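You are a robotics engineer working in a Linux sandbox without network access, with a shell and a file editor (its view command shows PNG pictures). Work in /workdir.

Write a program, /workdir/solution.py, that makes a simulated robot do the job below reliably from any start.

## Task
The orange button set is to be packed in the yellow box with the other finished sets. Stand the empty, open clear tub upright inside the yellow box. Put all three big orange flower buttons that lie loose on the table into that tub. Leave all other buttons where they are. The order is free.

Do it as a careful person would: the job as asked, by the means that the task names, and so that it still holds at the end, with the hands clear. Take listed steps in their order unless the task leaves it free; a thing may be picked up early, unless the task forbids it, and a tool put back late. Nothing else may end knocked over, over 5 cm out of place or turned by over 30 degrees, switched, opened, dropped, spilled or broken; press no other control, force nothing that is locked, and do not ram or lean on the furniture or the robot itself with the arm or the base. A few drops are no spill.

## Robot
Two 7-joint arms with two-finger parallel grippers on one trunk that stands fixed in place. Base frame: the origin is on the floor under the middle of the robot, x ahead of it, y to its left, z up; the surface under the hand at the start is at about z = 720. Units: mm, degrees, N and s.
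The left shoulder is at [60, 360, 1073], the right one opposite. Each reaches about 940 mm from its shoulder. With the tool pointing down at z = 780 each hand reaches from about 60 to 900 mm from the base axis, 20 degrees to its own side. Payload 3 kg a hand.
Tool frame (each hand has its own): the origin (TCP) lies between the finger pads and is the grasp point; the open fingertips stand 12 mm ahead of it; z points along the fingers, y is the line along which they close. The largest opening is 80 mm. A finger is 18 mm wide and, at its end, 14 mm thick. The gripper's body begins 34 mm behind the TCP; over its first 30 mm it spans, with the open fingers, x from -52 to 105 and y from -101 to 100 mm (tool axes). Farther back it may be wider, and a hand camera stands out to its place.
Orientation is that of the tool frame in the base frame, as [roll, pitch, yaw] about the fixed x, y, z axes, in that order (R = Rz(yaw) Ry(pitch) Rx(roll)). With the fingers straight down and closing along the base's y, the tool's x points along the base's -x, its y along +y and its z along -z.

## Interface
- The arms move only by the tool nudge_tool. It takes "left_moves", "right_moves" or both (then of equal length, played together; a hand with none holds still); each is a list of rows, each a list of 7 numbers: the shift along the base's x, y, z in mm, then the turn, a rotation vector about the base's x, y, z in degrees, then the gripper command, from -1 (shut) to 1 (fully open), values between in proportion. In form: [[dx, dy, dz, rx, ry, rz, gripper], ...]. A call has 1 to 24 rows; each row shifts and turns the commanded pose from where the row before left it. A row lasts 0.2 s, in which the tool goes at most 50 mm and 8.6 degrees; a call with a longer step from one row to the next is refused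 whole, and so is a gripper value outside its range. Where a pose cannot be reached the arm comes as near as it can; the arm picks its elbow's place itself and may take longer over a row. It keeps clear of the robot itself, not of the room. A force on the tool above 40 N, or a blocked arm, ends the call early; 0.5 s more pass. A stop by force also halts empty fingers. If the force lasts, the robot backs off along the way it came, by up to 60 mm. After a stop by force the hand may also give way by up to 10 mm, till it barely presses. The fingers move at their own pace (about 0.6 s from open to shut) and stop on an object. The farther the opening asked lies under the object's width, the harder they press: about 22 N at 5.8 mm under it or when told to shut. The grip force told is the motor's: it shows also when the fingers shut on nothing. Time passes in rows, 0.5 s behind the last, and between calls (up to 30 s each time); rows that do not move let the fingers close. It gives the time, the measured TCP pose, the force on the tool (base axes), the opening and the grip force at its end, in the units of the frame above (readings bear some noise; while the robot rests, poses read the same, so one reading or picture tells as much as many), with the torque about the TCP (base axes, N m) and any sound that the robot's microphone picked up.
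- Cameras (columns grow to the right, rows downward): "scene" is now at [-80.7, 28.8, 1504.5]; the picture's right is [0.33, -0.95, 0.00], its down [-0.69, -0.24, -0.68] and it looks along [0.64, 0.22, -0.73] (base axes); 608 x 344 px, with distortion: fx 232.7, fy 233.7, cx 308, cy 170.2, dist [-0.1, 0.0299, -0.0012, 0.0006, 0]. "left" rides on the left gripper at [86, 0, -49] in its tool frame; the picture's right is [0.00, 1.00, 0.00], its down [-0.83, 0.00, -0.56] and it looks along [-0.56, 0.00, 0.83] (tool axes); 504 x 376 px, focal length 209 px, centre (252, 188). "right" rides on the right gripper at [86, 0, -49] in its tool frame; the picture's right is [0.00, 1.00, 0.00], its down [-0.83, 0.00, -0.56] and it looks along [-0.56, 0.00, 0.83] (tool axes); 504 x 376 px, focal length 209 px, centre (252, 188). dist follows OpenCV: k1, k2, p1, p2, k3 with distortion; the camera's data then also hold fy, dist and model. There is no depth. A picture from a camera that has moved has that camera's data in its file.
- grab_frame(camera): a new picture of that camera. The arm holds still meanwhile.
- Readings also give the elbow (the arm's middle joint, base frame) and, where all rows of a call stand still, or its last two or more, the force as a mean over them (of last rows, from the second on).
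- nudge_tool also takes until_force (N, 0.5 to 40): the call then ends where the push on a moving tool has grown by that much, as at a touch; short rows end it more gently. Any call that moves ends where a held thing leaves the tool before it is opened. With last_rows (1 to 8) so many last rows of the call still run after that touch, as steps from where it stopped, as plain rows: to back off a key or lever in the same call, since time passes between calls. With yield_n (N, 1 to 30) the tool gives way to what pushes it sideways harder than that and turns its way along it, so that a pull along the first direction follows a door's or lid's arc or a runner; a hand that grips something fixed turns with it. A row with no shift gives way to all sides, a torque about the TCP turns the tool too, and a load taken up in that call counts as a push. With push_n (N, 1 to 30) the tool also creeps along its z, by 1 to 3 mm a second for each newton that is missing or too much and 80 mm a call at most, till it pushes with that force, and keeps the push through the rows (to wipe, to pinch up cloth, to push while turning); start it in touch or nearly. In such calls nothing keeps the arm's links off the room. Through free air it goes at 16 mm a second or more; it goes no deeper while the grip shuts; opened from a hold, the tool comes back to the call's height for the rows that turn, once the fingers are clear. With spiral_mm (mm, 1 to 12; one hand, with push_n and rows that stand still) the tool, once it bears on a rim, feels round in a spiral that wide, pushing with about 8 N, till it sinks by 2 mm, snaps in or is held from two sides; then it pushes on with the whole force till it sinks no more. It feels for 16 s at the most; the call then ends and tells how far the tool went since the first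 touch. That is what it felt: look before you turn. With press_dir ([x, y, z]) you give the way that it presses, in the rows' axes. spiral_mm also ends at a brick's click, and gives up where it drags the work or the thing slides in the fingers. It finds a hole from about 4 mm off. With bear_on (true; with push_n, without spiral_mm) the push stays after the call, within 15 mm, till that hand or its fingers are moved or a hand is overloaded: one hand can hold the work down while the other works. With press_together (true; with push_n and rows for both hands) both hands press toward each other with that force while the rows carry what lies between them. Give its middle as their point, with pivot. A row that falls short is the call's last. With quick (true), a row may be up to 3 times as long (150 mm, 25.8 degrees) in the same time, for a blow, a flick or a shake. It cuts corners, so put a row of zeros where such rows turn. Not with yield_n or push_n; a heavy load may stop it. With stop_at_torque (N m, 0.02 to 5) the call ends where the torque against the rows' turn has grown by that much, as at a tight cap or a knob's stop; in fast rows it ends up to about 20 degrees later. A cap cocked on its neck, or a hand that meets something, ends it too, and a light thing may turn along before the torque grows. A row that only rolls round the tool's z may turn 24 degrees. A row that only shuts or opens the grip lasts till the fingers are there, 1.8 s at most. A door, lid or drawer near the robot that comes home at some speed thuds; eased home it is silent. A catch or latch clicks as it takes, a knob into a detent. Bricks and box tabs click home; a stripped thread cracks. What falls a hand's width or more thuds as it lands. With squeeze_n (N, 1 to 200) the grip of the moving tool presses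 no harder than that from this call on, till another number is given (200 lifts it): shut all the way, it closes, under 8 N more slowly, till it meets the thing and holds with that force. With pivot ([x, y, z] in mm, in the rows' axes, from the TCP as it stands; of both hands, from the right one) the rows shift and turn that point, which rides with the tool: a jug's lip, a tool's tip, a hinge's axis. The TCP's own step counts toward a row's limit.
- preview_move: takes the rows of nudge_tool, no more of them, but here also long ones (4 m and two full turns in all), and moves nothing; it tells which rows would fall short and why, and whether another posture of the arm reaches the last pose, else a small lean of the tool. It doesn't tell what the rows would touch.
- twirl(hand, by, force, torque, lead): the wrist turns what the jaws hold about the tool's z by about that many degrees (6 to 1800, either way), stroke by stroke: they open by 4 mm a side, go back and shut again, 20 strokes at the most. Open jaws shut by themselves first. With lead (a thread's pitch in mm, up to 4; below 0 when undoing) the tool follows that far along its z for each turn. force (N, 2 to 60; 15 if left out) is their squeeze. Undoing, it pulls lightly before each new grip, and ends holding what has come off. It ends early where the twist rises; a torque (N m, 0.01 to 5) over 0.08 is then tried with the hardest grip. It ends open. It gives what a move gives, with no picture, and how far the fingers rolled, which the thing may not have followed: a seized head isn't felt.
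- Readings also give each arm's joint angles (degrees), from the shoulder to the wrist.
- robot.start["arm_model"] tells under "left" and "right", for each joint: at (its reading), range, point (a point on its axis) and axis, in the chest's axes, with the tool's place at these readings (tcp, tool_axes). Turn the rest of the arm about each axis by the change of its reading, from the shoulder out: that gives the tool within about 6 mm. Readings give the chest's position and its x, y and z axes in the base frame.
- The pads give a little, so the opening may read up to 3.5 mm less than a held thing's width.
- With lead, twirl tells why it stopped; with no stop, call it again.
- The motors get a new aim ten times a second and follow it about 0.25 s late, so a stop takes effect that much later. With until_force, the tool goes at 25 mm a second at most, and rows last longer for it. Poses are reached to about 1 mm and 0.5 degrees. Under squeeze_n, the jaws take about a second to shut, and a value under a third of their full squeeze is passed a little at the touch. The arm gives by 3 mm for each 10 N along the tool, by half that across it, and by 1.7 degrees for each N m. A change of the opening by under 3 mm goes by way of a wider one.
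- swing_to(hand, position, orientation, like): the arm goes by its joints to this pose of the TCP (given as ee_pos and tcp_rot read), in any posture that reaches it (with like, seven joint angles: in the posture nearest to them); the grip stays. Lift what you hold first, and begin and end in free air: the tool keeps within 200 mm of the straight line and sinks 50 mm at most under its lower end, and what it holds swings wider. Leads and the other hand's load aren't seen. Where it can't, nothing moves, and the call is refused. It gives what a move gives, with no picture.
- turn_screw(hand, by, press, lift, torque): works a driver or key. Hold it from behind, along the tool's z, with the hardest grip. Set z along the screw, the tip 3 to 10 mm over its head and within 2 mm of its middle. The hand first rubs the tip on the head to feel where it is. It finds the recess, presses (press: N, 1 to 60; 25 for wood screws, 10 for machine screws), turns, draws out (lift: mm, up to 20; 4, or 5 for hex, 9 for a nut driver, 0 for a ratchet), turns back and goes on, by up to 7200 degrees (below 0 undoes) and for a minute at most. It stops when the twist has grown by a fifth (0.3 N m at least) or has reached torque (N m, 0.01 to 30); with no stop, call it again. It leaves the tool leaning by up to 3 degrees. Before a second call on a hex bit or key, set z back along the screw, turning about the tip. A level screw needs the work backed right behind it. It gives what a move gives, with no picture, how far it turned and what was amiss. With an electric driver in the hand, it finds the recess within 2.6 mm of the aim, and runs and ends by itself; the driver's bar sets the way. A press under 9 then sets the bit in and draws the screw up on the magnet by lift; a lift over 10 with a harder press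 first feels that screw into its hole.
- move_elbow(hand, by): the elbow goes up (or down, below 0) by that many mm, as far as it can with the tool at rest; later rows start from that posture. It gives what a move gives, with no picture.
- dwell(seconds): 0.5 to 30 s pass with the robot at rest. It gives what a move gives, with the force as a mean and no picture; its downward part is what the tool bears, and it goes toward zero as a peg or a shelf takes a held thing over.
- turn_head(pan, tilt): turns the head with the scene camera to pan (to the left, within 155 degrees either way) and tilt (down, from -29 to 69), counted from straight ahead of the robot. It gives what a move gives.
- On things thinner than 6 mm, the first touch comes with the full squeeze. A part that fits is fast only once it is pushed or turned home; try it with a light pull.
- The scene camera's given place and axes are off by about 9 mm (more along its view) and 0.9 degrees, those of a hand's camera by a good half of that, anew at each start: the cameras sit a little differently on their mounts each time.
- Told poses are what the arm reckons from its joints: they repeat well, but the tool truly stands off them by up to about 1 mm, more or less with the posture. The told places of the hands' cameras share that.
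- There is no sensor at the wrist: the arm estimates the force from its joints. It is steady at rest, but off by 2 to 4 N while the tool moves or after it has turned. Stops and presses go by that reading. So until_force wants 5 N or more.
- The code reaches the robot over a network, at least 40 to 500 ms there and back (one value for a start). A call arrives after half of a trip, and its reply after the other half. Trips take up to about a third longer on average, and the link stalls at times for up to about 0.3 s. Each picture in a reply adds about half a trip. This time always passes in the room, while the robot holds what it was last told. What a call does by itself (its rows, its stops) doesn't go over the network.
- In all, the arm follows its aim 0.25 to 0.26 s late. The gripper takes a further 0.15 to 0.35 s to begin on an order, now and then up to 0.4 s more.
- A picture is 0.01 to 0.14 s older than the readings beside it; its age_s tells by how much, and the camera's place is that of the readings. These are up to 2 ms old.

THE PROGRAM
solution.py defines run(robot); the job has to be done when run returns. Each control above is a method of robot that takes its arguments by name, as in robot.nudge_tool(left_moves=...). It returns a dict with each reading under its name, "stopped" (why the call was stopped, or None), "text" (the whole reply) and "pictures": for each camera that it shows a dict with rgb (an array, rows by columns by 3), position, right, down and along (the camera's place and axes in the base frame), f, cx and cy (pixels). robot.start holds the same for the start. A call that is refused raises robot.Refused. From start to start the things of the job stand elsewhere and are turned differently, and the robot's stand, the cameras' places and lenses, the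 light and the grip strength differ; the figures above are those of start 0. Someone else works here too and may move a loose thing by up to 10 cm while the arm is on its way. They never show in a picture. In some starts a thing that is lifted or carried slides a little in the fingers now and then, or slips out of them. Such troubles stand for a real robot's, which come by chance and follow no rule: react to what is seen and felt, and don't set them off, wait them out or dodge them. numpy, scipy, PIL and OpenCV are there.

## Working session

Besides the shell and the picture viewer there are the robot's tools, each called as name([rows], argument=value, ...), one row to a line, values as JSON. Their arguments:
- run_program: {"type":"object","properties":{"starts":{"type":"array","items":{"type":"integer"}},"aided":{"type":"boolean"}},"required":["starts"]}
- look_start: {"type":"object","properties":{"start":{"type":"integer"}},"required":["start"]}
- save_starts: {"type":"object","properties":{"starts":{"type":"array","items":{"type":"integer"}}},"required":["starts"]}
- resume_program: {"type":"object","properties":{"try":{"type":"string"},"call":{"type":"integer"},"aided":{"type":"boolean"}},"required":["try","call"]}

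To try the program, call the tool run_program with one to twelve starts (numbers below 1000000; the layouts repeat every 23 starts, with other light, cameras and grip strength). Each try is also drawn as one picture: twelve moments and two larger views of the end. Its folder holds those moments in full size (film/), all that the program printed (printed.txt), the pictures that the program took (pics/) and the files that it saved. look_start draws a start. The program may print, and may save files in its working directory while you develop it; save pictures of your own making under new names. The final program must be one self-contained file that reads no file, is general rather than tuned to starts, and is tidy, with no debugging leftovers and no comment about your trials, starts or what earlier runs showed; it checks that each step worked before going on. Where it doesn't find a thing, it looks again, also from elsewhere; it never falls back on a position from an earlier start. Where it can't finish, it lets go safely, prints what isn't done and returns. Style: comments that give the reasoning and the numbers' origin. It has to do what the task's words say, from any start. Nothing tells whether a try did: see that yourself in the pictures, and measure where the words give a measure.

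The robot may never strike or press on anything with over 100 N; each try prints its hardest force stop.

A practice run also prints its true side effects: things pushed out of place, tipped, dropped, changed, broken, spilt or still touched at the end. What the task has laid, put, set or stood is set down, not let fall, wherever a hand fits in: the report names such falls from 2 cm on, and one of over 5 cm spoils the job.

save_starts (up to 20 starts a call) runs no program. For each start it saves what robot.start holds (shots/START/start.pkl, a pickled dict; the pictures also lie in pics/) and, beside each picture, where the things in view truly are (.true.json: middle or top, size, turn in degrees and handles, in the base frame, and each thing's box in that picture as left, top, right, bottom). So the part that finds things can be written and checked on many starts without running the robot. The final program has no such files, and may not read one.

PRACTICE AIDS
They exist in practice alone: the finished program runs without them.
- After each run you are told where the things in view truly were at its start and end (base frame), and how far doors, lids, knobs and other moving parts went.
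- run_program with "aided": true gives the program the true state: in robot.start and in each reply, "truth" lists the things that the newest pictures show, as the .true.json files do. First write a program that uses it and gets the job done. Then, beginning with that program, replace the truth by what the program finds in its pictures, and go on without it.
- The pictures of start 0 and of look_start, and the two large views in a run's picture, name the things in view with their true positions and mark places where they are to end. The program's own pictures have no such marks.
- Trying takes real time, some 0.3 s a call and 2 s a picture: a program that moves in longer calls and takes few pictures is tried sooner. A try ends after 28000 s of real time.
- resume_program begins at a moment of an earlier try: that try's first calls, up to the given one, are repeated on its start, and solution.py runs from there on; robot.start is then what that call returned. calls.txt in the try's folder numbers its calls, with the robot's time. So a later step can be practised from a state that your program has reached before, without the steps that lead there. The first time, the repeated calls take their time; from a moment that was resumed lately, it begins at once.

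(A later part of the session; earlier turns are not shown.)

run_program(starts=[9201,9203,9205,9207,9209,9211,9212,9213,9215,9217,9219,9221])

```text
start 9201: the program ran to its end; ended at 232 s after 108 calls; force stops 0; side effects: none; picture: runs/041_start9201/film.png
truly, at the start (base frame, mm): sorting tub middle [348.0, -41.0, 740.0], turned -13.0 degrees; yellow box top [668.0, 104.0, 722.0], turned -87.0 degrees; 20 mm spare flower button middle [532.0, -426.0, 722.0], turned -25.0 degrees; 20 mm spare flower button middle [441.0, -252.0, 722.0], turned -136.0 degrees; yellow box middle [668.0, 104.0, 761.0], turned -87.0 degrees; 12 mm button middle [603.0, 103.0, 724.0], turned -69.0 degrees; pink button bag middle [626.0, 100.0, 724.0], its own corners [[607.0, 146.0, 725.0], [577.0, 104.0, 727.0], [640.0, 59.0, 723.0], [670.0, 101.0, 723.0]], 100% lying open; grey button bag middle [638.0, 102.0, 727.0], its own corners [[649.0, 150.0, 724.0], [600.0, 133.0, 732.0], [625.0, 60.0, 727.0], [674.0, 77.0, 722.0]], 100% lying open; silver button bag middle [661.0, 93.0, 732.0], its own corners [[710.0, 85.0, 731.0], [690.0, 131.0, 744.0], [619.0, 103.0, 736.0], [638.0, 57.0, 724.0]], 100% lying open; orange button bag middle [658.0, 117.0, 728.0], its own corners [[706.0, 111.0, 722.0], [685.0, 157.0, 726.0], [615.0, 125.0, 734.0], [636.0, 78.0, 729.0]], 100% lying open; 18 mm spare button middle [480.0, -290.0, 722.0], turned -90.0 degrees; green button bag middle [715.0, 105.0, 732.0], its own corners [[690.0, 147.0, 738.0], [666.0, 102.0, 729.0], [735.0, 66.0, 726.0], [759.0, 110.0, 736.0]], 100% lying open; 12.5 mm button middle [566.0, -393.0, 722.0], turned -50.0 degrees; mint button bag middle [710.0, 110.0, 729.0], its own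 corners [[733.0, 67.0, 723.0], [759.0, 111.0, 732.0], [692.0, 150.0, 734.0], [666.0, 105.0, 729.0]], 100% lying open; black button bag middle [712.0, 126.0, 726.0], its own corners [[748.0, 93.0, 724.0], [757.0, 144.0, 726.0], [681.0, 157.0, 729.0], [672.0, 106.0, 727.0]], 100% lying open; empty zip bag middle [618.0, -19.0, 723.0], its own corners [[595.0, 25.0, 720.0], [569.0, -20.0, 721.0], [636.0, -59.0, 723.0], [663.0, -14.0, 723.0]], 100% lying open
truly, at the end (base frame, mm): sorting tub middle [666.0, 117.0, 755.0], turned 94.0 degrees; yellow box top [668.0, 104.0, 722.0], turned -87.0 degrees; 20 mm spare flower button middle [678.0, 100.0, 739.0], turned 149.0 degrees; 20 mm spare flower button middle [660.0, 99.0, 738.0], turned 2.0 degrees; 20 mm spare flower button middle [675.0, 132.0, 739.0], turned 26.0 degrees; 15 mm flower button middle [601.0, -484.0, 733.0], turned -57.0 degrees; 12.5 mm button middle [571.0, -434.0, 722.0], turned -70.0 degrees; 15 mm domed button middle [585.0, -539.0, 727.0], turned -26.0 degrees; 15 mm button middle [598.0, -526.0, 730.0], turned 48.0 degrees; 12.5 mm domed button middle [604.0, -504.0, 730.0], turned 135.0 degrees; 12.5 mm button middle [566.0, -393.0, 722.0], turned -50.0 degrees; 15 mm flower button middle [619.0, -513.0, 733.0], turned -81.0 degrees; 15 mm flower button middle [615.0, -524.0, 730.0], turned 102.0 degrees; 12.5 mm button middle [592.0, -412.0, 722.0], turned -90.0 degrees; 12.5 mm button middle [631.0, -508.0, 733.0], turned 28.0 degrees; 15 mm button middle [631.0, -486.0, 730.0], turned 103.0 degrees
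Looking again, as a button is no longer where it was seen
Done.

start 9203: the program ran to its end; ended at 157 s after 90 calls; force stops 0; side effects: none; picture: runs/041_start9203/film.png
truly, at the start (base frame, mm): sorting tub middle [417.0, 14.0, 740.0], turned -112.0 degrees; yellow box top [590.0, 170.0, 722.0], turned 94.0 degrees; 20 mm spare flower button middle [446.0, -82.0, 722.0], turned 158.0 degrees; 20 mm spare flower button middle [382.0, 141.0, 722.0], turned 65.0 degrees; 20 mm spare flower button middle [245.0, -46.0, 722.0], turned 65.0 degrees; yellow box middle [590.0, 170.0, 761.0], turned 94.0 degrees; 12 mm button middle [540.0, 168.0, 733.0], turned 104.0 degrees; 12 mm button middle [544.0, 179.0, 731.0], turned 91.0 degrees; 12 mm flower button middle [524.0, 180.0, 727.0], turned 110.0 degrees; 12 mm flower button middle [525.0, 169.0, 729.0], turned 122.0 degrees; green button bag middle [543.0, 169.0, 732.0], its own corners [[569.0, 128.0, 738.0], [592.0, 173.0, 729.0], [522.0, 208.0, 726.0], [499.0, 163.0, 736.0]], 100% lying open; 12 mm flower button middle [535.0, 162.0, 730.0], turned 102.0 degrees; 12 mm button middle [554.0, 154.0, 735.0], turned 94.0 degrees; mint button bag middle [548.0, 164.0, 729.0], its own corners [[524.0, 207.0, 723.0], [499.0, 162.0, 732.0], [567.0, 124.0, 734.0], [592.0, 170.0, 729.0]], 100% lying open; 12 mm button middle [522.0, 163.0, 724.0], turned 94.0 degrees; 12 mm domed button middle [573.0, 191.0, 729.0], turned 104.0 degrees
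truly, at the end (base frame, mm): sorting tub middle [593.0, 155.0, 754.0], turned -86.0 degrees; yellow box top [590.0, 170.0, 722.0], turned 94.0 degrees; 20 mm spare flower button middle [597.0, 177.0, 738.0], turned 150.0 degrees; 20 mm spare flower button middle [580.0, 156.0, 739.0], turned 119.0 degrees; 20 mm spare flower button middle [602.0, 142.0, 737.0], turned 159.0 degrees; 15 mm domed button middle [585.0, -489.0, 727.0], turned -26.0 degrees; 15 mm button middle [598.0, -476.0, 730.0], turned 48.0 degrees; 15 mm domed button middle [599.0, -488.0, 729.0], turned 84.0 degrees; 15 mm flower button middle [601.0, -434.0, 733.0], turned -57.0 degrees; 12.5 mm domed button middle [593.0, -448.0, 727.0], turned 167.0 degrees; 12.5 mm domed button middle [604.0, -454.0, 730.0], turned 135.0 degrees; 15 mm flower button middle [615.0, -474.0, 730.0], turned 102.0 degrees; 15 mm flower button middle [618.0, -463.0, 733.0], turned -81.0 degrees; 12.5 mm button middle [571.0, -384.0, 722.0], turned -70.0 degrees; 12.5 mm button middle [631.0, -459.0, 733.0], turned 28.0 degrees; 15 mm flower button middle [631.0, -477.0, 731.0], turned -61.0 degrees
Done.

start 9205: the program ran to its end; ended at 189 s after 101 calls; force stops 0; side effects: none; picture: runs/041_start9205/film.png
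truly, at the start (base frame, mm): sorting tub middle [357.0, 5.0, 740.0], turned -69.0 degrees; yellow box top [671.0, 165.0, 722.0], turned 97.0 degrees; 20 mm spare flower button middle [500.0, -214.0, 722.0], turned 39.0 degrees; 20 mm spare flower button middle [422.0, -91.0, 722.0], turned 109.0 degrees; 20 mm spare flower button middle [559.0, 12.0, 722.0], turned 104.0 degrees; green button bag middle [624.0, 162.0, 732.0], its own corners [[652.0, 122.0, 738.0], [673.0, 168.0, 729.0], [601.0, 199.0, 726.0], [581.0, 153.0, 736.0]], 100% lying open; yellow box middle [671.0, 165.0, 761.0], turned 97.0 degrees; mint button bag middle [630.0, 157.0, 729.0], its own corners [[603.0, 198.0, 723.0], [581.0, 152.0, 732.0], [651.0, 118.0, 734.0], [673.0, 165.0, 729.0]], 100% lying open; 12 mm button middle [607.0, 131.0, 724.0], turned 111.0 degrees; black button bag middle [629.0, 141.0, 726.0], its own corners [[590.0, 171.0, 724.0], [585.0, 119.0, 726.0], [662.0, 111.0, 729.0], [667.0, 163.0, 727.0]], 100% lying open; 12 mm button middle [620.0, 130.0, 724.0], turned 100.0 degrees; 12.5 mm button middle [616.0, -343.0, 722.0], turned -50.0 degrees; 18 mm spare button middle [530.0, -240.0, 722.0], turned -90.0 degrees; silver button bag middle [677.0, 177.0, 732.0], its own corners [[628.0, 183.0, 730.0], [649.0, 138.0, 743.0], [720.0, 170.0, 736.0], [698.0, 215.0, 724.0]], 100% lying open; 12.5 mm button middle [642.0, -362.0, 722.0], turned -90.0 degrees; 12.5 mm button middle [621.0, -384.0, 722.0], turned -70.0 degrees
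truly, at the end (base frame, mm): sorting tub middle [676.0, 148.0, 754.0], turned -83.0 degrees; yellow box top [671.0, 165.0, 722.0], turned 97.0 degrees; 20 mm spare flower button middle [667.0, 132.0, 738.0], turned 38.0 degrees; 20 mm spare flower button middle [660.0, 163.0, 739.0], turned 98.0 degrees; 20 mm spare flower button middle [682.0, 149.0, 738.0], turned 111.0 degrees; 15 mm domed button middle [635.0, -489.0, 727.0], turned -26.0 degrees; 15 mm flower button middle [681.0, -477.0, 731.0], turned -61.0 degrees; mixed button tub middle [693.0, -467.0, 745.0], turned -93.0 degrees; mixed button tub lid middle [697.0, -463.0, 723.0], turned -93.0 degrees; 18 mm spare button middle [530.0, -240.0, 722.0], turned -90.0 degrees; 12 mm flower button middle [611.0, 180.0, 725.0], turned 128.0 degrees; 12 mm flower button middle [605.0, 171.0, 727.0], turned 114.0 degrees; 12 mm button middle [624.0, 172.0, 732.0], turned 92.0 degrees; 12 mm domed button middle [653.0, 185.0, 730.0], turned 108.0 degrees; 12 mm flower button middle [606.0, 160.0, 729.0], turned 125.0 degrees; 12 mm domed button middle [664.0, 191.0, 729.0], turned 107.0 degrees
Looking again, as the right hand lost what it held
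Done.

start 9207: the program ran to its end; ended at 199 s after 89 calls; force stops 0; side effects: none; picture: runs/041_start9207/film.png
truly, at the start (base frame, mm): sorting tub middle [536.0, -35.0, 740.0], turned 153.0 degrees; yellow box top [718.0, 154.0, 722.0], turned -87.0 degrees; 20 mm spare flower button middle [436.0, -243.0, 722.0], turned 154.0 degrees; 20 mm spare flower button middle [431.0, -71.0, 722.0], turned 106.0 degrees; 20 mm spare flower button middle [511.0, -149.0, 722.0], turned -180.0 degrees; yellow box middle [718.0, 154.0, 761.0], turned -87.0 degrees; pink button bag middle [676.0, 150.0, 724.0], its own corners [[657.0, 196.0, 725.0], [627.0, 154.0, 727.0], [690.0, 109.0, 723.0], [720.0, 151.0, 723.0]], 100% lying open; grey button bag middle [688.0, 152.0, 727.0], its own corners [[699.0, 200.0, 724.0], [650.0, 183.0, 732.0], [675.0, 110.0, 727.0], [724.0, 127.0, 722.0]], 100% lying open; silver button bag middle [711.0, 143.0, 732.0], its own corners [[760.0, 135.0, 731.0], [740.0, 181.0, 744.0], [669.0, 153.0, 736.0], [688.0, 107.0, 724.0]], 100% lying open; orange button bag middle [708.0, 167.0, 728.0], its own corners [[756.0, 161.0, 722.0], [735.0, 207.0, 726.0], [665.0, 175.0, 734.0], [686.0, 128.0, 729.0]], 100% lying open; 18 mm spare button middle [530.0, -240.0, 722.0], turned -90.0 degrees; empty zip bag middle [668.0, 31.0, 723.0], its own corners [[645.0, 75.0, 720.0], [619.0, 30.0, 721.0], [686.0, -9.0, 723.0], [713.0, 36.0, 723.0]], 100% lying open; empty zip bag middle [662.0, 24.0, 722.0], its own corners [[616.0, 40.0, 720.0], [627.0, -11.0, 721.0], [703.0, 7.0, 723.0], [692.0, 57.0, 723.0]], 100% lying open; empty zip bag middle [688.0, 32.0, 721.0], its own corners [[691.0, 81.0, 721.0], [646.0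, 57.0, 720.0], [682.0, -12.0, 721.0], [728.0, 12.0, 721.0]], 100% lying open; 15 mm flower button middle [651.0, -434.0, 733.0], turned -57.0 degrees; green button bag middle [765.0, 155.0, 732.0], its own corners [[740.0, 197.0, 738.0], [716.0, 152.0, 729.0], [785.0, 116.0, 726.0], [809.0, 160.0, 736.0]], 100% lying open
truly, at the end (base frame, mm): sorting tub middle [715.0, 168.0, 754.0], turned 94.0 degrees; yellow box top [718.0, 154.0, 722.0], turned -87.0 degrees; 20 mm spare flower button middle [708.0, 154.0, 738.0], turned 138.0 degrees; 20 mm spare flower button middle [703.0, 182.0, 737.0], turned 90.0 degrees; 20 mm spare flower button middle [724.0, 170.0, 738.0], turned 165.0 degrees; 15 mm domed button middle [635.0, -489.0, 727.0], turned -26.0 degrees; 15 mm button middle [648.0, -476.0, 730.0], turned 48.0 degrees; 12.5 mm button middle [621.0, -384.0, 722.0], turned -70.0 degrees; 15 mm flower button middle [669.0, -463.0, 733.0], turned -81.0 degrees; mixed button tub middle [693.0, -467.0, 745.0], turned -93.0 degrees; 15 mm button middle [681.0, -436.0, 730.0], turned 103.0 degrees; mixed button tub lid middle [697.0, -463.0, 723.0], turned -93.0 degrees; 18 mm spare button middle [530.0, -240.0, 722.0], turned -90.0 degrees; unzipped bag middle [699.0, -227.0, 721.0], its own corners [[719.0, -182.0, 721.0], [667.0, -189.0, 720.0], [678.0, -266.0, 721.0], [729.0, -259.0, 721.0]], 100% lying open
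Done.

start 9209: the program ran to its end; ended at 295 s after 173 calls; force stops 0; side effects: none; picture: runs/041_start9209/film.png
truly, at the start (base frame, mm): sorting tub middle [545.0, -214.0, 740.0], turned 51.0 degrees; yellow box top [668.0, 104.0, 722.0], turned -87.0 degrees; 20 mm spare flower button middle [330.0, -212.0, 722.0], turned 22.0 degrees; 20 mm spare flower button middle [401.0, 73.0, 722.0], turned -159.0 degrees; 20 mm spare flower button middle [356.0, -128.0, 722.0], turned -16.0 degrees; yellow box middle [668.0, 104.0, 761.0], turned -87.0 degrees; 12 mm button middle [613.0, 95.0, 724.0], turned -64.0 degrees; 12 mm button middle [622.0, 119.0, 729.0], turned -60.0 degrees; 12 mm button middle [626.0, 106.0, 729.0], turned -75.0 degrees; 12 mm button middle [614.0, 108.0, 724.0], turned -89.0 degrees; 12 mm button middle [611.0, 125.0, 724.0], turned -68.0 degrees; pink button bag middle [626.0, 100.0, 724.0], its own corners [[607.0, 146.0, 725.0], [577.0, 104.0, 727.0], [640.0, 59.0, 723.0], [670.0, 101.0, 723.0]], 100% lying open; grey button bag middle [638.0, 102.0, 727.0], its own corners [[649.0, 150.0, 724.0], [600.0, 133.0, 732.0], [625.0, 60.0, 727.0], [674.0, 77.0, 722.0]], 100% lying open; silver button bag middle [661.0, 93.0, 732.0], its own corners [[710.0, 85.0, 731.0], [690.0, 131.0, 744.0], [619.0, 103.0, 736.0], [638.0, 57.0, 724.0]], 100% lying open; 12 mm domed button middle [669.0, 102.0, 732.0], turned -78.0 degrees; orange button bag middle [658.0, 117.0, 728.0], its own corners [[706.0, 111.0, 722.0], [685.0, 157.0, 726.0], [615.0, 125.0, 734.0], [636.0, 78.0, 729.0]], 100% lying open
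truly, at the end (base frame, mm): sorting tub middle [667.0, 120.0, 754.0], turned 94.0 degrees; yellow box top [668.0, 104.0, 722.0], turned -87.0 degrees; 20 mm spare flower button middle [654.0, 121.0, 737.0], turned 76.0 degrees; 20 mm spare flower button middle [675.0, 100.0, 739.0], turned -137.0 degrees; 20 mm spare flower button middle [668.0, 136.0, 737.0], turned -11.0 degrees; 15 mm flower button middle [601.0, -484.0, 733.0], turned -57.0 degrees; 12.5 mm button middle [571.0, -434.0, 722.0], turned -70.0 degrees; 12.5 mm domed button middle [593.0, -498.0, 727.0], turned 167.0 degrees; 15 mm domed button middle [585.0, -539.0, 727.0], turned -26.0 degrees; 15 mm button middle [598.0, -526.0, 730.0], turned 48.0 degrees; 12.5 mm domed button middle [604.0, -504.0, 730.0], turned 135.0 degrees; 12.5 mm button middle [566.0, -393.0, 722.0], turned -50.0 degrees; 15 mm flower button middle [619.0, -513.0, 733.0], turned -81.0 degrees; 15 mm flower button middle [615.0, -524.0, 730.0], turned 102.0 degrees; 12.5 mm button middle [592.0, -412.0, 722.0], turned -90.0 degrees; 15 mm button middle [631.0, -486.0, 730.0], turned 103.0 degrees
Looking again, as the right hand lost what it held
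Looking again, as the box is no longer where it was seen
Looking again, as the box is no longer where it was seen
Done.

start 9211: the program ran to its end; ended at 160 s after 90 calls; force stops 0; side effects: none; picture: runs/041_start9211/film.png
truly, at the start (base frame, mm): sorting tub middle [369.0, -106.0, 740.0], turned -106.0 degrees; yellow box top [618.0, 204.0, 722.0], turned -87.0 degrees; 20 mm spare flower button middle [538.0, -128.0, 722.0], turned -57.0 degrees; 20 mm spare flower button middle [212.0, 2.0, 722.0], turned 161.0 degrees; yellow box middle [618.0, 204.0, 761.0], turned -87.0 degrees; 12 mm button middle [572.0, 219.0, 729.0], turned -60.0 degrees; 12 mm button middle [580.0, 229.0, 727.0], turned -53.0 degrees; 12 mm button middle [584.0, 215.0, 729.0], turned -59.0 degrees; 12 mm button middle [645.0, 225.0, 734.0], turned -62.0 degrees; 12 mm button middle [576.0, 206.0, 729.0], turned -75.0 degrees; 12 mm button middle [595.0, 220.0, 727.0], turned -86.0 degrees; orange button bag middle [608.0, 217.0, 728.0], its own corners [[656.0, 210.0, 722.0], [635.0, 257.0, 726.0], [565.0, 225.0, 734.0], [586.0, 178.0, 729.0]], 100% lying open; 12 mm domed button middle [609.0, 198.0, 732.0], turned -78.0 degrees; 12 mm button middle [561.0, 225.0, 724.0], turned -68.0 degrees; 12 mm button middle [587.0, 202.0, 729.0], turned -74.0 degrees; 12 mm button middle [656.0, 220.0, 735.0], turned -72.0 degrees
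truly, at the end (base frame, mm): sorting tub middle [618.0, 216.0, 755.0], turned -87.0 degrees; yellow box top [618.0, 204.0, 722.0], turned -87.0 degrees; 20 mm spare flower button middle [608.0, 214.0, 738.0], turned -67.0 degrees; 20 mm spare flower button middle [626.0, 233.0, 739.0], turned 4.0 degrees; 20 mm spare flower button middle [629.0, 200.0, 739.0], turned -126.0 degrees; 15 mm domed button middle [535.0, -439.0, 727.0], turned -26.0 degrees; 12.5 mm flower button middle [555.0, -447.0, 730.0], turned 52.0 degrees; 15 mm button middle [548.0, -426.0, 730.0], turned 48.0 degrees; 15 mm domed button middle [549.0, -438.0, 729.0], turned 84.0 degrees; 15 mm flower button middle [565.0, -424.0, 730.0], turned 102.0 degrees; 12.5 mm domed button middle [554.0, -404.0, 730.0], turned 135.0 degrees; 15 mm flower button middle [568.0, -413.0, 733.0], turned -81.0 degrees; 12.5 mm domed button middle [543.0, -398.0, 727.0], turned 167.0 degrees; 15 mm flower button middle [551.0, -384.0, 733.0], turned -57.0 degrees; 12.5 mm domed button middle [590.0, -445.0, 734.0], turned -161.0 degrees; mixed button tub middle [593.0, -417.0, 745.0], turned -93.0 degrees
Done.

start 9212: the program ran to its end; ended at 968 s after 481 calls; force stops 0; side effects: none; picture: runs/041_start9212/film.png
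truly, at the start (base frame, mm): sorting tub middle [421.0, -4.0, 740.0], turned -42.0 degrees; yellow box top [668.0, 154.0, 722.0], turned -87.0 degrees; 20 mm spare flower button middle [418.0, -159.0, 722.0], turned 168.0 degrees; 20 mm spare flower button middle [422.0, 140.0, 722.0], turned -70.0 degrees; 20 mm spare flower button middle [505.0, -169.0, 722.0], turned -55.0 degrees; 18 mm spare button middle [480.0, -240.0, 722.0], turned -90.0 degrees; 12.5 mm button middle [566.0, -343.0, 722.0], turned -50.0 degrees; unzipped bag middle [649.0, -227.0, 721.0], its own corners [[669.0, -182.0, 721.0], [617.0, -189.0, 720.0], [628.0, -266.0, 721.0], [679.0, -259.0, 721.0]], 100% lying open; 12.5 mm button middle [592.0, -362.0, 722.0], turned -90.0 degrees; 12.5 mm button middle [571.0, -384.0, 722.0], turned -70.0 degrees; yellow box middle [668.0, 154.0, 761.0], turned -87.0 degrees; 15 mm flower button middle [601.0, -434.0, 733.0], turned -57.0 degrees; 12 mm button middle [603.0, 153.0, 724.0], turned -69.0 degrees; 12 mm button middle [622.0, 169.0, 729.0], turned -60.0 degrees; 12 mm button middle [613.0, 145.0, 724.0], turned -64.0 degrees; 15 mm button middle [631.0, -436.0, 730.0], turned 103.0 degrees
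truly, at the end (base frame, mm): sorting tub middle [421.0, -4.0, 740.0], turned -42.0 degrees; yellow box top [668.0, 154.0, 722.0], turned -87.0 degrees; 20 mm spare flower button middle [418.0, -159.0, 722.0], turned 168.0 degrees; 20 mm spare flower button middle [422.0, 140.0, 722.0], turned -70.0 degrees; 20 mm spare flower button middle [505.0, -169.0, 722.0], turned -55.0 degrees; 15 mm domed button middle [585.0, -489.0, 727.0], turned -26.0 degrees; 15 mm button middle [598.0, -476.0, 730.0], turned 48.0 degrees; 15 mm domed button middle [599.0, -488.0, 729.0], turned 84.0 degrees; 15 mm flower button middle [601.0, -434.0, 733.0], turned -57.0 degrees; 12.5 mm domed button middle [593.0, -448.0, 727.0], turned 167.0 degrees; 12.5 mm domed button middle [604.0, -454.0, 730.0], turned 135.0 degrees; 15 mm flower button middle [615.0, -474.0, 730.0], turned 102.0 degrees; 15 mm flower button middle [618.0, -463.0, 733.0], turned -81.0 degrees; 12.5 mm button middle [571.0, -384.0, 722.0], turned -70.0 degrees; 15 mm flower button middle [631.0, -477.0, 731.0], turned -61.0 degrees; mixed button tub middle [643.0, -467.0, 745.0], turned -93.0 degrees
Looking again, as the cameras could not be brought to agree
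Looking again, as the right hand did not get there: out of reach
Looking again, as the right hand did not get there: out of reach
Looking again, as the right hand did not get there: out of reach
Looking again, as the right hand did not get there: out of reach
Looking again, as the right hand did not get there: out of reach
Looking again, as the right hand did not get there: out of reach
Looking again, as the right hand did not get there: out of reach
Looking again, as the right hand did not get there: out of reach
Looking again, as the right hand did not get there: out of reach
Looking again, as the right hand did not get there: out of reach
Looking again, as the right hand did not get there: out of reach
Looking again, as the right hand did not get there: out of reach
Looking again, as the right hand did not get there: out of reach
Not done: 3 of the 3 orange buttons not seen in the tub; tub not in the box

start 9213: the program ran to its end; ended at 146 s after 88 calls; force stops 0; side effects: none; picture: runs/041_start9213/film.png
truly, at the start (base frame, mm): sorting tub middle [257.0, 5.0, 740.0], turned -117.0 degrees; yellow box top [618.0, 204.0, 722.0], turned -87.0 degrees; 20 mm spare flower button middle [412.0, 38.0, 722.0], turned -35.0 degrees; 20 mm spare flower button middle [392.0, 239.0, 722.0], turned 166.0 degrees; 20 mm spare flower button middle [497.0, -171.0, 722.0], turned 108.0 degrees; yellow box middle [618.0, 204.0, 761.0], turned -87.0 degrees; 12 mm button middle [561.0, 225.0, 724.0], turned -68.0 degrees; 12 mm button middle [572.0, 219.0, 729.0], turned -60.0 degrees; 12 mm button middle [553.0, 215.0, 724.0], turned -81.0 degrees; 12 mm button middle [580.0, 229.0, 727.0], turned -53.0 degrees; 12 mm button middle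 [553.0, 203.0, 724.0], turned -69.0 degrees; 12 mm button middle [576.0, 206.0, 729.0], turned -75.0 degrees; 12 mm button middle [564.0, 208.0, 724.0], turned -89.0 degrees; 18 mm spare button middle [430.0, -190.0, 722.0], turned -90.0 degrees; unzipped bag middle [599.0, -177.0, 721.0], its own corners [[619.0, -132.0, 721.0], [567.0, -139.0, 720.0], [578.0, -216.0, 721.0], [629.0, -209.0, 721.0]], 100% lying open; 12 mm button middle [563.0, 195.0, 724.0], turned -64.0 degrees
truly, at the end (base frame, mm): sorting tub middle [618.0, 219.0, 754.0], turned -87.0 degrees; yellow box top [618.0, 204.0, 722.0], turned -87.0 degrees; 20 mm spare flower button middle [628.0, 204.0, 739.0], turned -41.0 degrees; 20 mm spare flower button middle [627.0, 237.0, 738.0], turned 160.0 degrees; 20 mm spare flower button middle [609.0, 216.0, 738.0], turned 70.0 degrees; 15 mm domed button middle [535.0, -439.0, 727.0], turned -26.0 degrees; 12.5 mm flower button middle [555.0, -447.0, 730.0], turned 52.0 degrees; 15 mm domed button middle [549.0, -438.0, 729.0], turned 84.0 degrees; 15 mm button middle [548.0, -426.0, 730.0], turned 48.0 degrees; 12.5 mm button middle [558.0, -435.0, 730.0], turned -54.0 degrees; 15 mm flower button middle [565.0, -424.0, 730.0], turned 102.0 degrees; 12.5 mm domed button middle [554.0, -404.0, 730.0], turned 135.0 degrees; 15 mm flower button middle [568.0, -413.0, 733.0], turned -81.0 degrees; 12.5 mm domed button middle [543.0, -398.0, 727.0], turned 167.0 degrees; 12.5 mm button middle [570.0, -434.0, 728.0], turned -97.0 degrees; 15 mm flower button middle [551.0, -384.0, 733.0], turned -57.0 degrees
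Done.

start 9215: the program ran to its end; ended at 295 s after 157 calls; force stops 0; side effects: none; picture: runs/041_start9215/film.png
truly, at the start (base frame, mm): sorting tub middle [468.0, -29.0, 740.0], turned -142.0 degrees; yellow box top [668.0, 154.0, 722.0], turned -87.0 degrees; 20 mm spare flower button middle [637.0, -345.0, 722.0], turned 76.0 degrees; 20 mm spare flower button middle [532.0, -257.0, 722.0], turned -110.0 degrees; yellow box middle [668.0, 154.0, 761.0], turned -87.0 degrees; 12 mm button middle [622.0, 169.0, 729.0], turned -60.0 degrees; 12 mm button middle [630.0, 179.0, 727.0], turned -53.0 degrees; 12 mm button middle [611.0, 175.0, 724.0], turned -68.0 degrees; 12 mm button middle [634.0, 166.0, 729.0], turned -59.0 degrees; 12 mm button middle [603.0, 166.0, 724.0], turned -81.0 degrees; 12 mm button middle [626.0, 156.0, 729.0], turned -75.0 degrees; 12 mm button middle [641.0, 182.0, 725.0], turned -75.0 degrees; 12 mm button middle [614.0, 158.0, 724.0], turned -89.0 degrees; 12 mm button middle [603.0, 153.0, 724.0], turned -69.0 degrees; 12 mm button middle [645.0, 170.0, 727.0], turned -86.0 degrees; 12 mm button middle [637.0, 152.0, 729.0], turned -74.0 degrees
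truly, at the end (base frame, mm): sorting tub middle [666.0, 167.0, 754.0], turned -87.0 degrees; yellow box top [668.0, 154.0, 722.0], turned -87.0 degrees; 20 mm spare flower button middle [656.0, 167.0, 737.0], turned 112.0 degrees; 20 mm spare flower button middle [673.0, 182.0, 738.0], turned -85.0 degrees; 20 mm spare flower button middle [675.0, 151.0, 738.0], turned -139.0 degrees; 15 mm domed button middle [585.0, -489.0, 727.0], turned -26.0 degrees; 15 mm button middle [598.0, -476.0, 730.0], turned 48.0 degrees; 15 mm flower button middle [601.0, -434.0, 733.0], turned -57.0 degrees; 12.5 mm domed button middle [593.0, -448.0, 727.0], turned 167.0 degrees; 12.5 mm domed button middle [604.0, -454.0, 730.0], turned 135.0 degrees; 15 mm flower button middle [615.0, -474.0, 730.0], turned 102.0 degrees; 15 mm flower button middle [619.0, -463.0, 733.0], turned -81.0 degrees; 12.5 mm button middle [610.0, -443.0, 729.0], turned -85.0 degrees; 12.5 mm button middle [571.0, -384.0, 722.0], turned -70.0 degrees; 15 mm flower button middle [631.0, -477.0, 731.0], turned -61.0 degrees; mixed button tub middle [643.0, -467.0, 745.0], turned -93.0 degrees
Looking again, as the left hand lost what it held
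Looking again, as the right hand lost what it held
Looking again, as the right hand lost what it held
Done.

start 9217: the program ran to its end; ended at 173 s after 88 calls; force stops 0; side effects: none; picture: runs/041_start9217/film.png
truly, at the start (base frame, mm): sorting tub middle [400.0, -4.0, 740.0], turned -95.0 degrees; yellow box top [668.0, 154.0, 722.0], turned -87.0 degrees; 20 mm spare flower button middle [355.0, -323.0, 722.0], turned -81.0 degrees; 20 mm spare flower button middle [375.0, -79.0, 722.0], turned 70.0 degrees; 20 mm spare flower button middle [588.0, -163.0, 722.0], turned 116.0 degrees; yellow box middle [668.0, 154.0, 761.0], turned -87.0 degrees; 12 mm button middle [626.0, 156.0, 729.0], turned -75.0 degrees; 12 mm button middle [603.0, 153.0, 724.0], turned -69.0 degrees; 12 mm button middle [613.0, 145.0, 724.0], turned -64.0 degrees; 12 mm button middle [622.0, 169.0, 729.0], turned -60.0 degrees; 12 mm button middle [614.0, 158.0, 724.0], turned -89.0 degrees; 12 mm button middle [634.0, 166.0, 729.0], turned -59.0 degrees; 12 mm button middle [603.0, 166.0, 724.0], turned -81.0 degrees; pink button bag middle [626.0, 150.0, 724.0], its own corners [[607.0, 196.0, 725.0], [577.0, 154.0, 727.0], [640.0, 109.0, 723.0], [670.0, 151.0, 723.0]], 100% lying open; grey button bag middle [638.0, 152.0, 727.0], its own corners [[649.0, 200.0, 724.0], [600.0, 183.0, 732.0], [625.0, 110.0, 727.0], [674.0, 127.0, 722.0]], 100% lying open; 12 mm domed button middle [659.0, 148.0, 732.0], turned -78.0 degrees
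truly, at the end (base frame, mm): sorting tub middle [668.0, 168.0, 755.0], turned -87.0 degrees; yellow box top [668.0, 154.0, 722.0], turned -87.0 degrees; 20 mm spare flower button middle [677.0, 151.0, 739.0], turned -88.0 degrees; 20 mm spare flower button middle [660.0, 167.0, 738.0], turned 62.0 degrees; 20 mm spare flower button middle [678.0, 185.0, 738.0], turned 109.0 degrees; 15 mm domed button middle [585.0, -489.0, 727.0], turned -26.0 degrees; 15 mm button middle [598.0, -476.0, 730.0], turned 48.0 degrees; 15 mm domed button middle [599.0, -487.0, 729.0], turned 84.0 degrees; 15 mm flower button middle [601.0, -434.0, 733.0], turned -57.0 degrees; 12.5 mm domed button middle [604.0, -454.0, 730.0], turned 135.0 degrees; 15 mm flower button middle [615.0, -474.0, 730.0], turned 102.0 degrees; 15 mm flower button middle [619.0, -463.0, 733.0], turned -81.0 degrees; 12.5 mm button middle [571.0, -384.0, 722.0], turned -70.0 degrees; 15 mm flower button middle [631.0, -477.0, 731.0], turned -61.0 degrees; mixed button tub middle [643.0, -467.0, 745.0], turned -93.0 degrees; 15 mm button middle [631.0, -436.0, 730.0], turned 103.0 degrees
Done.

start 9219: the program ran to its end; ended at 250 s after 127 calls; force stops 0; side effects: none; picture: runs/041_start9219/film.png
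truly, at the start (base frame, mm): sorting tub middle [338.0, -45.0, 740.0], turned 176.0 degrees; yellow box top [668.0, 104.0, 722.0], turned -87.0 degrees; 20 mm spare flower button middle [607.0, -343.0, 722.0], turned 113.0 degrees; 20 mm spare flower button middle [449.0, -140.0, 722.0], turned 12.0 degrees; yellow box middle [668.0, 104.0, 761.0], turned -87.0 degrees; 12 mm button middle [695.0, 125.0, 734.0], turned -62.0 degrees; 12 mm button middle [706.0, 120.0, 735.0], turned -72.0 degrees; 12 mm button middle [689.0, 115.0, 732.0], turned -63.0 degrees; 12 mm domed button middle [669.0, 102.0, 732.0], turned -78.0 degrees; silver button bag middle [661.0, 93.0, 732.0], its own corners [[710.0, 85.0, 731.0], [690.0, 131.0, 744.0], [619.0, 103.0, 736.0], [638.0, 57.0, 724.0]], 100% lying open; 12 mm domed button middle [659.0, 98.0, 732.0], turned -78.0 degrees; 12 mm button middle [701.0, 110.0, 733.0], turned -76.0 degrees; 12 mm button middle [634.0, 115.0, 729.0], turned -59.0 degrees; orange button bag middle [658.0, 117.0, 728.0], its own corners [[706.0, 110.0, 722.0], [685.0, 157.0, 726.0], [615.0, 125.0, 734.0], [636.0, 78.0, 729.0]], 100% lying open; 12 mm button middle [622.0, 119.0, 729.0], turned -60.0 degrees; 12 mm button middle [630.0, 129.0, 727.0], turned -53.0 degrees
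truly, at the end (base frame, mm): sorting tub middle [668.0, 120.0, 754.0], turned -86.0 degrees; yellow box top [668.0, 104.0, 722.0], turned -87.0 degrees; 20 mm spare flower button middle [702.0, 117.0, 739.0], turned -142.0 degrees; 20 mm spare flower button middle [700.0, 134.0, 740.0], turned 9.0 degrees; 20 mm spare flower button middle [701.0, 101.0, 741.0], turned 4.0 degrees; 15 mm flower button middle [601.0, -484.0, 733.0], turned -57.0 degrees; 12.5 mm button middle [571.0, -434.0, 722.0], turned -70.0 degrees; 15 mm domed button middle [585.0, -539.0, 727.0], turned -26.0 degrees; 15 mm button middle [598.0, -526.0, 730.0], turned 48.0 degrees; 12.5 mm domed button middle [604.0, -504.0, 730.0], turned 135.0 degrees; 12.5 mm button middle [566.0, -393.0, 722.0], turned -50.0 degrees; 15 mm flower button middle [618.0, -513.0, 733.0], turned -81.0 degrees; 12.5 mm button middle [592.0, -412.0, 722.0], turned -90.0 degrees; 15 mm button middle [631.0, -486.0, 730.0], turned 103.0 degrees; mixed button tub middle [643.0, -517.0, 745.0], turned -93.0 degrees; 15 mm flower button middle [631.0, -527.0, 731.0], turned -61.0 degrees
Looking again, as the left hand lost what it held
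Looking again, as the right hand lost what it held
Done.

start 9221: the program ran to its end; ended at 185 s after 90 calls; force stops 0; side effects: none; picture: runs/041_start9221/film.png
truly, at the start (base frame, mm): sorting tub middle [390.0, -198.0, 740.0], turned 8.0 degrees; yellow box top [668.0, 154.0, 722.0], turned -87.0 degrees; 20 mm spare flower button middle [661.0, -107.0, 722.0], turned 180.0 degrees; 20 mm spare flower button middle [282.0, -56.0, 722.0], turned 85.0 degrees; 20 mm spare flower button middle [453.0, -111.0, 722.0], turned 139.0 degrees; yellow box middle [668.0, 154.0, 761.0], turned -87.0 degrees; 12 mm button middle [626.0, 155.0, 729.0], turned -75.0 degrees; 12 mm button middle [611.0, 175.0, 724.0], turned -68.0 degrees; 12 mm button middle [603.0, 165.0, 724.0], turned -81.0 degrees; 12 mm button middle [603.0, 153.0, 724.0], turned -69.0 degrees; 12 mm button middle [614.0, 158.0, 724.0], turned -89.0 degrees; grey button bag middle [638.0, 152.0, 727.0], its own corners [[649.0, 200.0, 724.0], [600.0, 183.0, 732.0], [625.0, 110.0, 727.0], [674.0, 126.0, 722.0]], 100% lying open; 12 mm button middle [613.0, 145.0, 724.0], turned -64.0 degrees; silver button bag middle [661.0, 143.0, 732.0], its own corners [[710.0, 135.0, 731.0], [690.0, 181.0, 744.0], [619.0, 153.0, 736.0], [638.0, 107.0, 724.0]], 100% lying open; pink button bag middle [626.0, 150.0, 724.0], its own corners [[607.0, 196.0, 725.0], [577.0, 153.0, 727.0], [640.0, 108.0, 723.0], [670.0, 151.0, 723.0]], 100% lying open; orange button bag middle [658.0, 167.0, 728.0], its own corners [[706.0, 160.0, 722.0], [685.0, 207.0, 726.0], [615.0, 175.0, 734.0], [636.0, 128.0, 729.0]], 100% lying open
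truly, at the end (base frame, mm): sorting tub middle [666.0, 169.0, 754.0], turned 93.0 degrees; yellow box top [668.0, 154.0, 722.0], turned -87.0 degrees; 20 mm spare flower button middle [657.0, 169.0, 738.0], turned -78.0 degrees; 20 mm spare flower button middle [674.0, 184.0, 738.0], turned 78.0 degrees; 20 mm spare flower button middle [674.0, 151.0, 739.0], turned 152.0 degrees; 15 mm domed button middle [585.0, -489.0, 727.0], turned -26.0 degrees; 15 mm button middle [598.0, -476.0, 730.0], turned 48.0 degrees; 15 mm domed button middle [599.0, -488.0, 729.0], turned 84.0 degrees; 15 mm flower button middle [601.0, -434.0, 733.0], turned -57.0 degrees; 12.5 mm domed button middle [604.0, -454.0, 730.0], turned 135.0 degrees; 15 mm flower button middle [615.0, -474.0, 730.0], turned 102.0 degrees; 15 mm flower button middle [618.0, -463.0, 733.0], turned -81.0 degrees; 12.5 mm button middle [571.0, -384.0, 722.0], turned -70.0 degrees; 12.5 mm button middle [631.0, -459.0, 733.0], turned 28.0 degrees; 15 mm flower button middle [631.0, -477.0, 731.0], turned -61.0 degrees; mixed button tub middle [643.0, -467.0, 745.0], turned -93.0 degrees
Done.
```

```bash
cd /workdir; ls runs/041_start9212 runs/041_start9212/pics | head -40; head -c 7000 runs/041_start9212/calls.txt; cat src/9_dev.py
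```

```text
runs/041_start9212:
calls.txt
film
film.png
pics
printed.txt
solution.py

runs/041_start9212/pics:
000_left.json
000_left.png
000_right.json
000_right.png
000_scene.json
000_scene.png
003_left.json
003_left.png
006_left.json
006_left.png
009_right.json
009_right.png
012_right.json
012_right.png
014_right.json
014_right.png
017_right.json
017_right.png
019_right.json
019_right.png
022_right.json
022_right.png
024_right.json
024_right.png
027_right.json
027_right.png
031_left.json
031_left.png
033_left.json
033_left.png
037_left.json
1 2.0 s nudge_tool
2 3.4 s nudge_tool
3 3.4 s grab_frame
4 5.4 s nudge_tool
5 5.5 s grab_frame
6 8.4 s nudge_tool
7 10.3 s nudge_tool
8 10.4 s grab_frame
9 12.4 s nudge_tool
10 12.4 s grab_frame
11 14.4 s nudge_tool
12 14.5 s grab_frame
13 18.1 s nudge_tool
14 18.2 s grab_frame
15 21.6 s nudge_tool
16 21.7 s grab_frame
17 25.3 s nudge_tool
18 25.3 s grab_frame
19 28.4 s nudge_tool
20 28.4 s grab_frame
21 31.8 s nudge_tool
22 31.9 s grab_frame
23 36.7 s nudge_tool
24 39.3 s nudge_tool
25 39.4 s grab_frame
26 43.0 s nudge_tool
27 43.0 s grab_frame
28 44.4 s nudge_tool
29 46.0 s nudge_tool
30 46.0 s grab_frame
31 48.1 s nudge_tool
32 48.1 s grab_frame
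33 51.1 s nudge_tool
34 53.2 s nudge_tool
35 53.2 s grab_frame
36 55.0 s nudge_tool
37 55.1 s grab_frame
38 57.5 s nudge_tool
39 57.6 s grab_frame
40 60.4 s nudge_tool
41 60.4 s grab_frame
42 64.0 s nudge_tool
43 64.0 s grab_frame
44 66.1 s nudge_tool
45 69.2 s nudge_tool
46 69.3 s grab_frame
47 72.1 s nudge_tool
48 72.1 s grab_frame
49 74.6 s nudge_tool
50 74.7 s grab_frame
51 78.3 s nudge_tool
52 80.8 s nudge_tool
53 80.9 s grab_frame
54 84.5 s nudge_tool
55 84.6 s grab_frame
56 87.3 s nudge_tool
57 90.0 s nudge_tool
58 90.2 s grab_frame
59 94.7 s nudge_tool
60 94.7 s grab_frame
61 105.5 s nudge_tool
62 105.5 s grab_frame
63 107.0 s nudge_tool
64 107.1 s grab_frame
65 114.4 s nudge_tool
66 119.7 s nudge_tool
67 122.3 s nudge_tool
68 123.3 s nudge_tool
69 129.4 s nudge_tool
70 130.8 s nudge_tool
71 135.9 s swing_to
72 138.4 s nudge_tool
73 138.5 s grab_frame
74 140.3 s nudge_tool
75 140.4 s grab_frame
76 143.2 s nudge_tool
77 145.2 s nudge_tool
78 145.3 s grab_frame
79 147.1 s nudge_tool
80 147.1 s grab_frame
81 149.6 s nudge_tool
82 149.6 s grab_frame
83 152.3 s nudge_tool
84 152.3 s grab_frame
85 155.3 s nudge_tool
86 155.3 s grab_frame
87 157.4 s nudge_tool
88 160.7 s nudge_tool
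89 160.8 s grab_frame
90 164.2 s nudge_tool
91 164.2 s grab_frame
92 166.8 s nudge_tool
93 166.9 s grab_frame
94 169.9 s nudge_tool
95 171.8 s nudge_tool
96 171.9 s grab_frame
97 175.5 s nudge_tool
98 175.6 s grab_frame
99 178.3 s nudge_tool
100 180.8 s nudge_tool
101 180.9 s grab_frame
102 184.6 s nudge_tool
103 184.6 s grab_frame
104 195.5 s nudge_tool
105 195.6 s grab_frame
106 196.9 s nudge_tool
107 196.9 s grab_frame
108 203.5 s nudge_tool
109 208.9 s nudge_tool
110 211.4 s nudge_tool
111 212.1 s nudge_tool
112 217.7 s nudge_tool
113 218.8 s nudge_tool
114 222.9 s swing_to
115 225.3 s nudge_tool
116 225.3 s grab_frame
117 227.2 s nudge_tool
118 227.2 s grab_frame
119 230.1 s nudge_tool
120 232.0 s nudge_tool
121 232.1 s grab_frame
122 234.1 s nudge_tool
123 234.1 s grab_frame
124 236.6 s nudge_tool
125 236.6 s grab_frame
126 239.3 s nudge_tool
127 239.3 s grab_frame
128 242.1 s nudge_tool
129 242.2 s grab_frame
130 244.2 s nudge_tool
131 247.4 s nudge_tool
132 247.5 s grab_frame
133 250.1 s nudge_tool
134 250.2 s grab_frame
135 253.4 s nudge_tool
136 253.5 s grab_frame
137 262.7 s nudge_tool
138 262.8 s grab_frame
139 264.1 s nudge_tool
140 264.1 s grab_frame
141 270.8 s nudge_tool
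142 276.1 s nudge_tool
143 278.2 s nudge_tool
144 279.0 s nudge_tool
145 284.4 s nudge_tool
146 285.7 s nudge_tool
147 290.9 s swing_to
148 293.3 s nudge_tool
149 293.4 s grab_frame
150 295.2 s nudge_tool
151 295.3 s grab_frame
152 298.2 s nudge_tool
153 300.1 s nudge_tool
154 300.2 s grab_frame
155 302.0 s nudge_tool
156 302.1 s grab_frame
157 304.5 s nudge_tool
158 304.5 s grab_frame
159 307.2 s nudge_tool
160 307.2 s grab_frame
161 310.2 s nudge_tool
162 310.2 s grab_frame
163 312.4 s nudge_tool
164 315.5 s nudge_tool
165 315.6 s grab_frame
166 318.2 s nudge_tool
167 318.3 s grab_frame
168 320.8 s nudge_tool
169 320.8 s grab_frame
170 328.9 s nudge_tool
171 328.9 s grab_frame
172 330.2 s nudge_tool
173 330.3 s grab_frame
174 337.0 s nudge_tool
175 342.4 s nudge_tool
176 344.9 s nudge_tool
177 345.7 s nudge_tool
178 351.2 s nudge_tool
179 352.4 s nudge_tool
180 356.6 s swing_to
181 359.0 s nudge_tool
182 359.0 s grab_frame
183 360.9 s nudge_tool
184 361.0 s grab_frame
185 363.8 s nudge_tool
186 365.8 s nudge_tool
187 365.8 s grab_frame
188 367.6 s nudge_tool
189 367.7 s grab_frame
190 370.1 s nudge_tool
191 370.2 s grab_frame
192 373.0 s nudge_tool
193 373.1 s grab_frame
194 376.0 s nudge_tool
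195 376.1 s grab_frame
196 378.1 s nudge_tool
197 381.3 s nudge_tool
198 381.4 s grab_frame
199 384.0 s nudge_tool
200 384.1 s grab_frame
201 386.7 s nudge_tool
202 386.9 s grab_frame
203 395.8 s nudge_tool
204 395.9 s grab_frame
205 397.1 s nudge_tool
206 397.2 s grab_frame
207 403.6 s nudge_tool
208 405.6 s swing_to
209 410.9 s nudge_tool
210 413.1 s nudge_tool
211 413.9 s nudge_tool
212 419.2 s nudge_tool
213 420.4 s nudge_tool
214 424.7 s swing_to
215 427.1 s nudge_tool
216 427.1 s grab_frame
217 429.0 s nudge_tool
218 429.0 s grab_frame
219 431.9 s nudge_tool
220 433.8 s nudge_tool
221 433.9 s grab_frame
222 435.7 s nudge_tool
223 435.8 s grab_frame
224 438.2 s nudge_tool
225 438.2 s grab_frame
226 441.1 s nudge_tool
227 441.1 s grab_frame
228 443.9 s nudge_tool
229 444.0 s grab_frame
230 446.1 s nudge_tool
231 449.3 s nudge_tool
232 449.3 s grab_frame
233 452.0 s nudge_tool
234 452.0 s grab_frame
235 454.8 s nudge_tool
236 454.8 s grab_frame
237 462.4 s nudge_tool
238 462.5 s grab_frame
239 464.5 s nudge_tool
240 464.6 s grab_frame
241 470.9 s nudge_tool
242 476.2 s nudge_tool
243 479.3 s nudge_tool
244 480.0 s nudge_tool
245 486.2 s nudge_tool
246 487.3 s nudge_tool
247 492.7 s swing_to
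248 495.0 s nudge_tool
249 495.1 s grab_frame
250 497.1 s nudge_tool
251 497.1 s grab_frame
252 500.0 s nudge_tool
253 502.0 s nudge_tool
254 502.0 s grab_frame
255 503.9 s nudge_tool
256 503.9 s grab_frame
257 506.4 s nudge_tool
258 506.4 s grab_frame
259 509.0 s nudge_tool
260 509.1 s grab_frame
261 512.1 s nudge_tool
262 512.1 s grab_frame
263 514.2 s nudge_tool
264 517.3 s nudge_tool
265 517.4 s grab_frame
266 520.0 s nudge_tool
267 520.1 s grab_frame
268 522.6 s nudge_tool
269 522.6 s grab_frame
270 529.5 s nudge_tool
271 529.5 s grab_frame
272 530.9 s nudge_tool
273 530.9 s grab_frame
274 537.1 s nudge_tool
275 542.5 s nudge_tool
276 544.8 s nudge_tool
277 545.6 s nudge_tool
278 551.0 s nudge_tool
279 552.1 s nudge_tool
280 558.0 s swing_to
281 560.6 s nudge_tool
282 560.6 s grab_frame
283 562.6 s nudge_tool
284 562.7 s grab_frame
285 565.5 s nudge_tool
286 567.5 s nudge_tool
287 567.6 s grab_frame
288 569.5 s nudge_tool
289 569.6 s grab_frame
290 572.0 s nudge_tool
291 572.0 s grab_frame
292 574.7 s nudge_tool
293 574.8 s grab_frame
294 577.6 s nudge_tool
295 577.6 s grab_frame
296 579.7 s nudge_tool
297 582.6 s nudge_tool
298 582.7 s grab_frame
299 585.5 s nudge_tool
300 585.5 s grab_frame
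301 588.0 s nudge_tool
302 588.1 s grab_frame
303 596.2 s nudge_tool
304 596.3 s grab_frame
305 597.6 s nudge_tool
306 597.6 s grab_frame
307 604.5 s nudge_tool
308 606.4 s swing_to
309 611.7 s nudge_tool
310 614.7 s nudge_tool
311 615.4 s nudge_tool
312 620.8 s nudge_tool
313 622.2 s nudg

# ---- development hooks
import pickle, traceback, sys
np.set_printoptions(suppress=True, precision=1, linewidth=200)
LOG = []; NOTES = open("notes.txt", "w"); NOW = {"t": 0, "truth": []}
def note(*a): print(f"{NOW['t']:6.1f}", *a, file=NOTES, flush=True)
def _truth(name): return [(t["centre"], fold(t["yaw"] + 90, 180), t["tilt"], t["foot_top_z"]) for t in NOW["truth"] if t["name"].startswith(name) and "centre" in t]
def _look(self):
    r = self.robot.grab_frame(camera=self.side); p = r["pictures"][self.side]; NOW["truth"] = r.get("truth", [])
    f = sys._getframe(1); tag = f.f_code.co_name
    if tag == "look_from": tag = f.f_back.f_code.co_name.replace("tub_views", "inspect_tub")
    LOG.append(dict(tag=tag, side=self.side, pic=p, truth=r.get("truth"), mount=self.mount, width=self.width, pose=self.pose, t=NOW["t"]))
    note("  look", len(LOG) - 1, tag, self.side, *(("T tub", _truth("sorting tub"), "B", [t[0] for t in _truth("20 mm")]) if NOW["truth"] and tag not in ("take_views", "calibrate_cameras") else ()))
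    return View(p, self.mount, self.width)
Hand.look = _look
_read0 = Hand._read
def _read(self, reply):
    _read0(self, reply); NOW["t"] = reply["t"]
    note("     ", self.side, self.pose, "w", self.width, "q", np.round(self.joints).astype(int), np.array(reply[self.side + "_wrist_force"]), (reply["stopped"] or "")[:130], [k + ":" + str(v) for k, v in reply.items() if "sound" in k or "heard" in k] or "")
Hand._read = _read
def _wrap(cls, name, show):
    f = getattr(cls, name)
    def g(self, *a, **k):
        if not name.startswith(("see", "check", "box_is", "plan")): note(">", name)
        try: r = f(self, *a, **k)
        except Trouble as e: note("!", name, e); raise
        if show: note("<", name, *show(self, r))
        return r
    setattr(cls, name, g)
_wrap(Job, "survey", lambda s, r: ("box", s.box, "stock", s.stock, "loose", np.array(s.loose)[..., :2].tolist() and np.array(s.loose)[:, :2].ravel(), "up", s.uphill))
_wrap(Job, "calibrate_cameras", lambda s, r: [h.mount for h in s.hands.values()])
_wrap(Job, "see_tub", lambda s, r: (r, s.tub, "tilt", s.tub is not None and round(tilt_of(s.tub), 1), NOW.get("fits")))
_wrap(Job, "see_box", lambda s, r: (r, s.box, _truth("yellow box")[:1]))
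_wrap(Job, "inspect_tub", lambda s, r: (r, "packed", s.packed, s.slot))
_wrap(Job, "bare_place", lambda s, r: (r,))
_wrap(Job, "check_grip", lambda s, r: (s.grip[:3, 3],))
_wrap(Job, "box_is_there", lambda s, r: (r,))
_wrap(Job, "plan_pick", lambda s, r: (r and (round(r.cost), r.hand.side, r.pose),))
_wrap(Job, "plan_carry", lambda s, r: (r and (r[0][:3, 3], r[1]),))
for n in ("pick_button", "put_button", "pick_tub", "let_go_of_tub", "shift_tub", "stand_tub_in_box", "free_hands"): _wrap(Job, n, None)
_fits0 = Job.table_fits; _bfits0 = Job.box_fits
def _fits(self, *a):
    r = _fits0(self, *a); NOW["fits"] = [round(f.score, 2) for f in r[:3]]; return r
def _bfits(self, *a):
    r = _bfits0(self, *a); NOW["fits"] += ["box"] + sorted([round(f.score, 2) for f in r])[::-1][:4]; return r
Job.table_fits = _fits; Job.box_fits = _bfits
MOST_TROUBLES = 7
_run0 = run
def run(robot):
    try: _run0(robot)
    except Exception: print(traceback.format_exc()[-1500:])
    print("t", NOW["t"], "pics", len(LOG))
    pickle.dump(LOG, open("log.pkl", "wb"))
```

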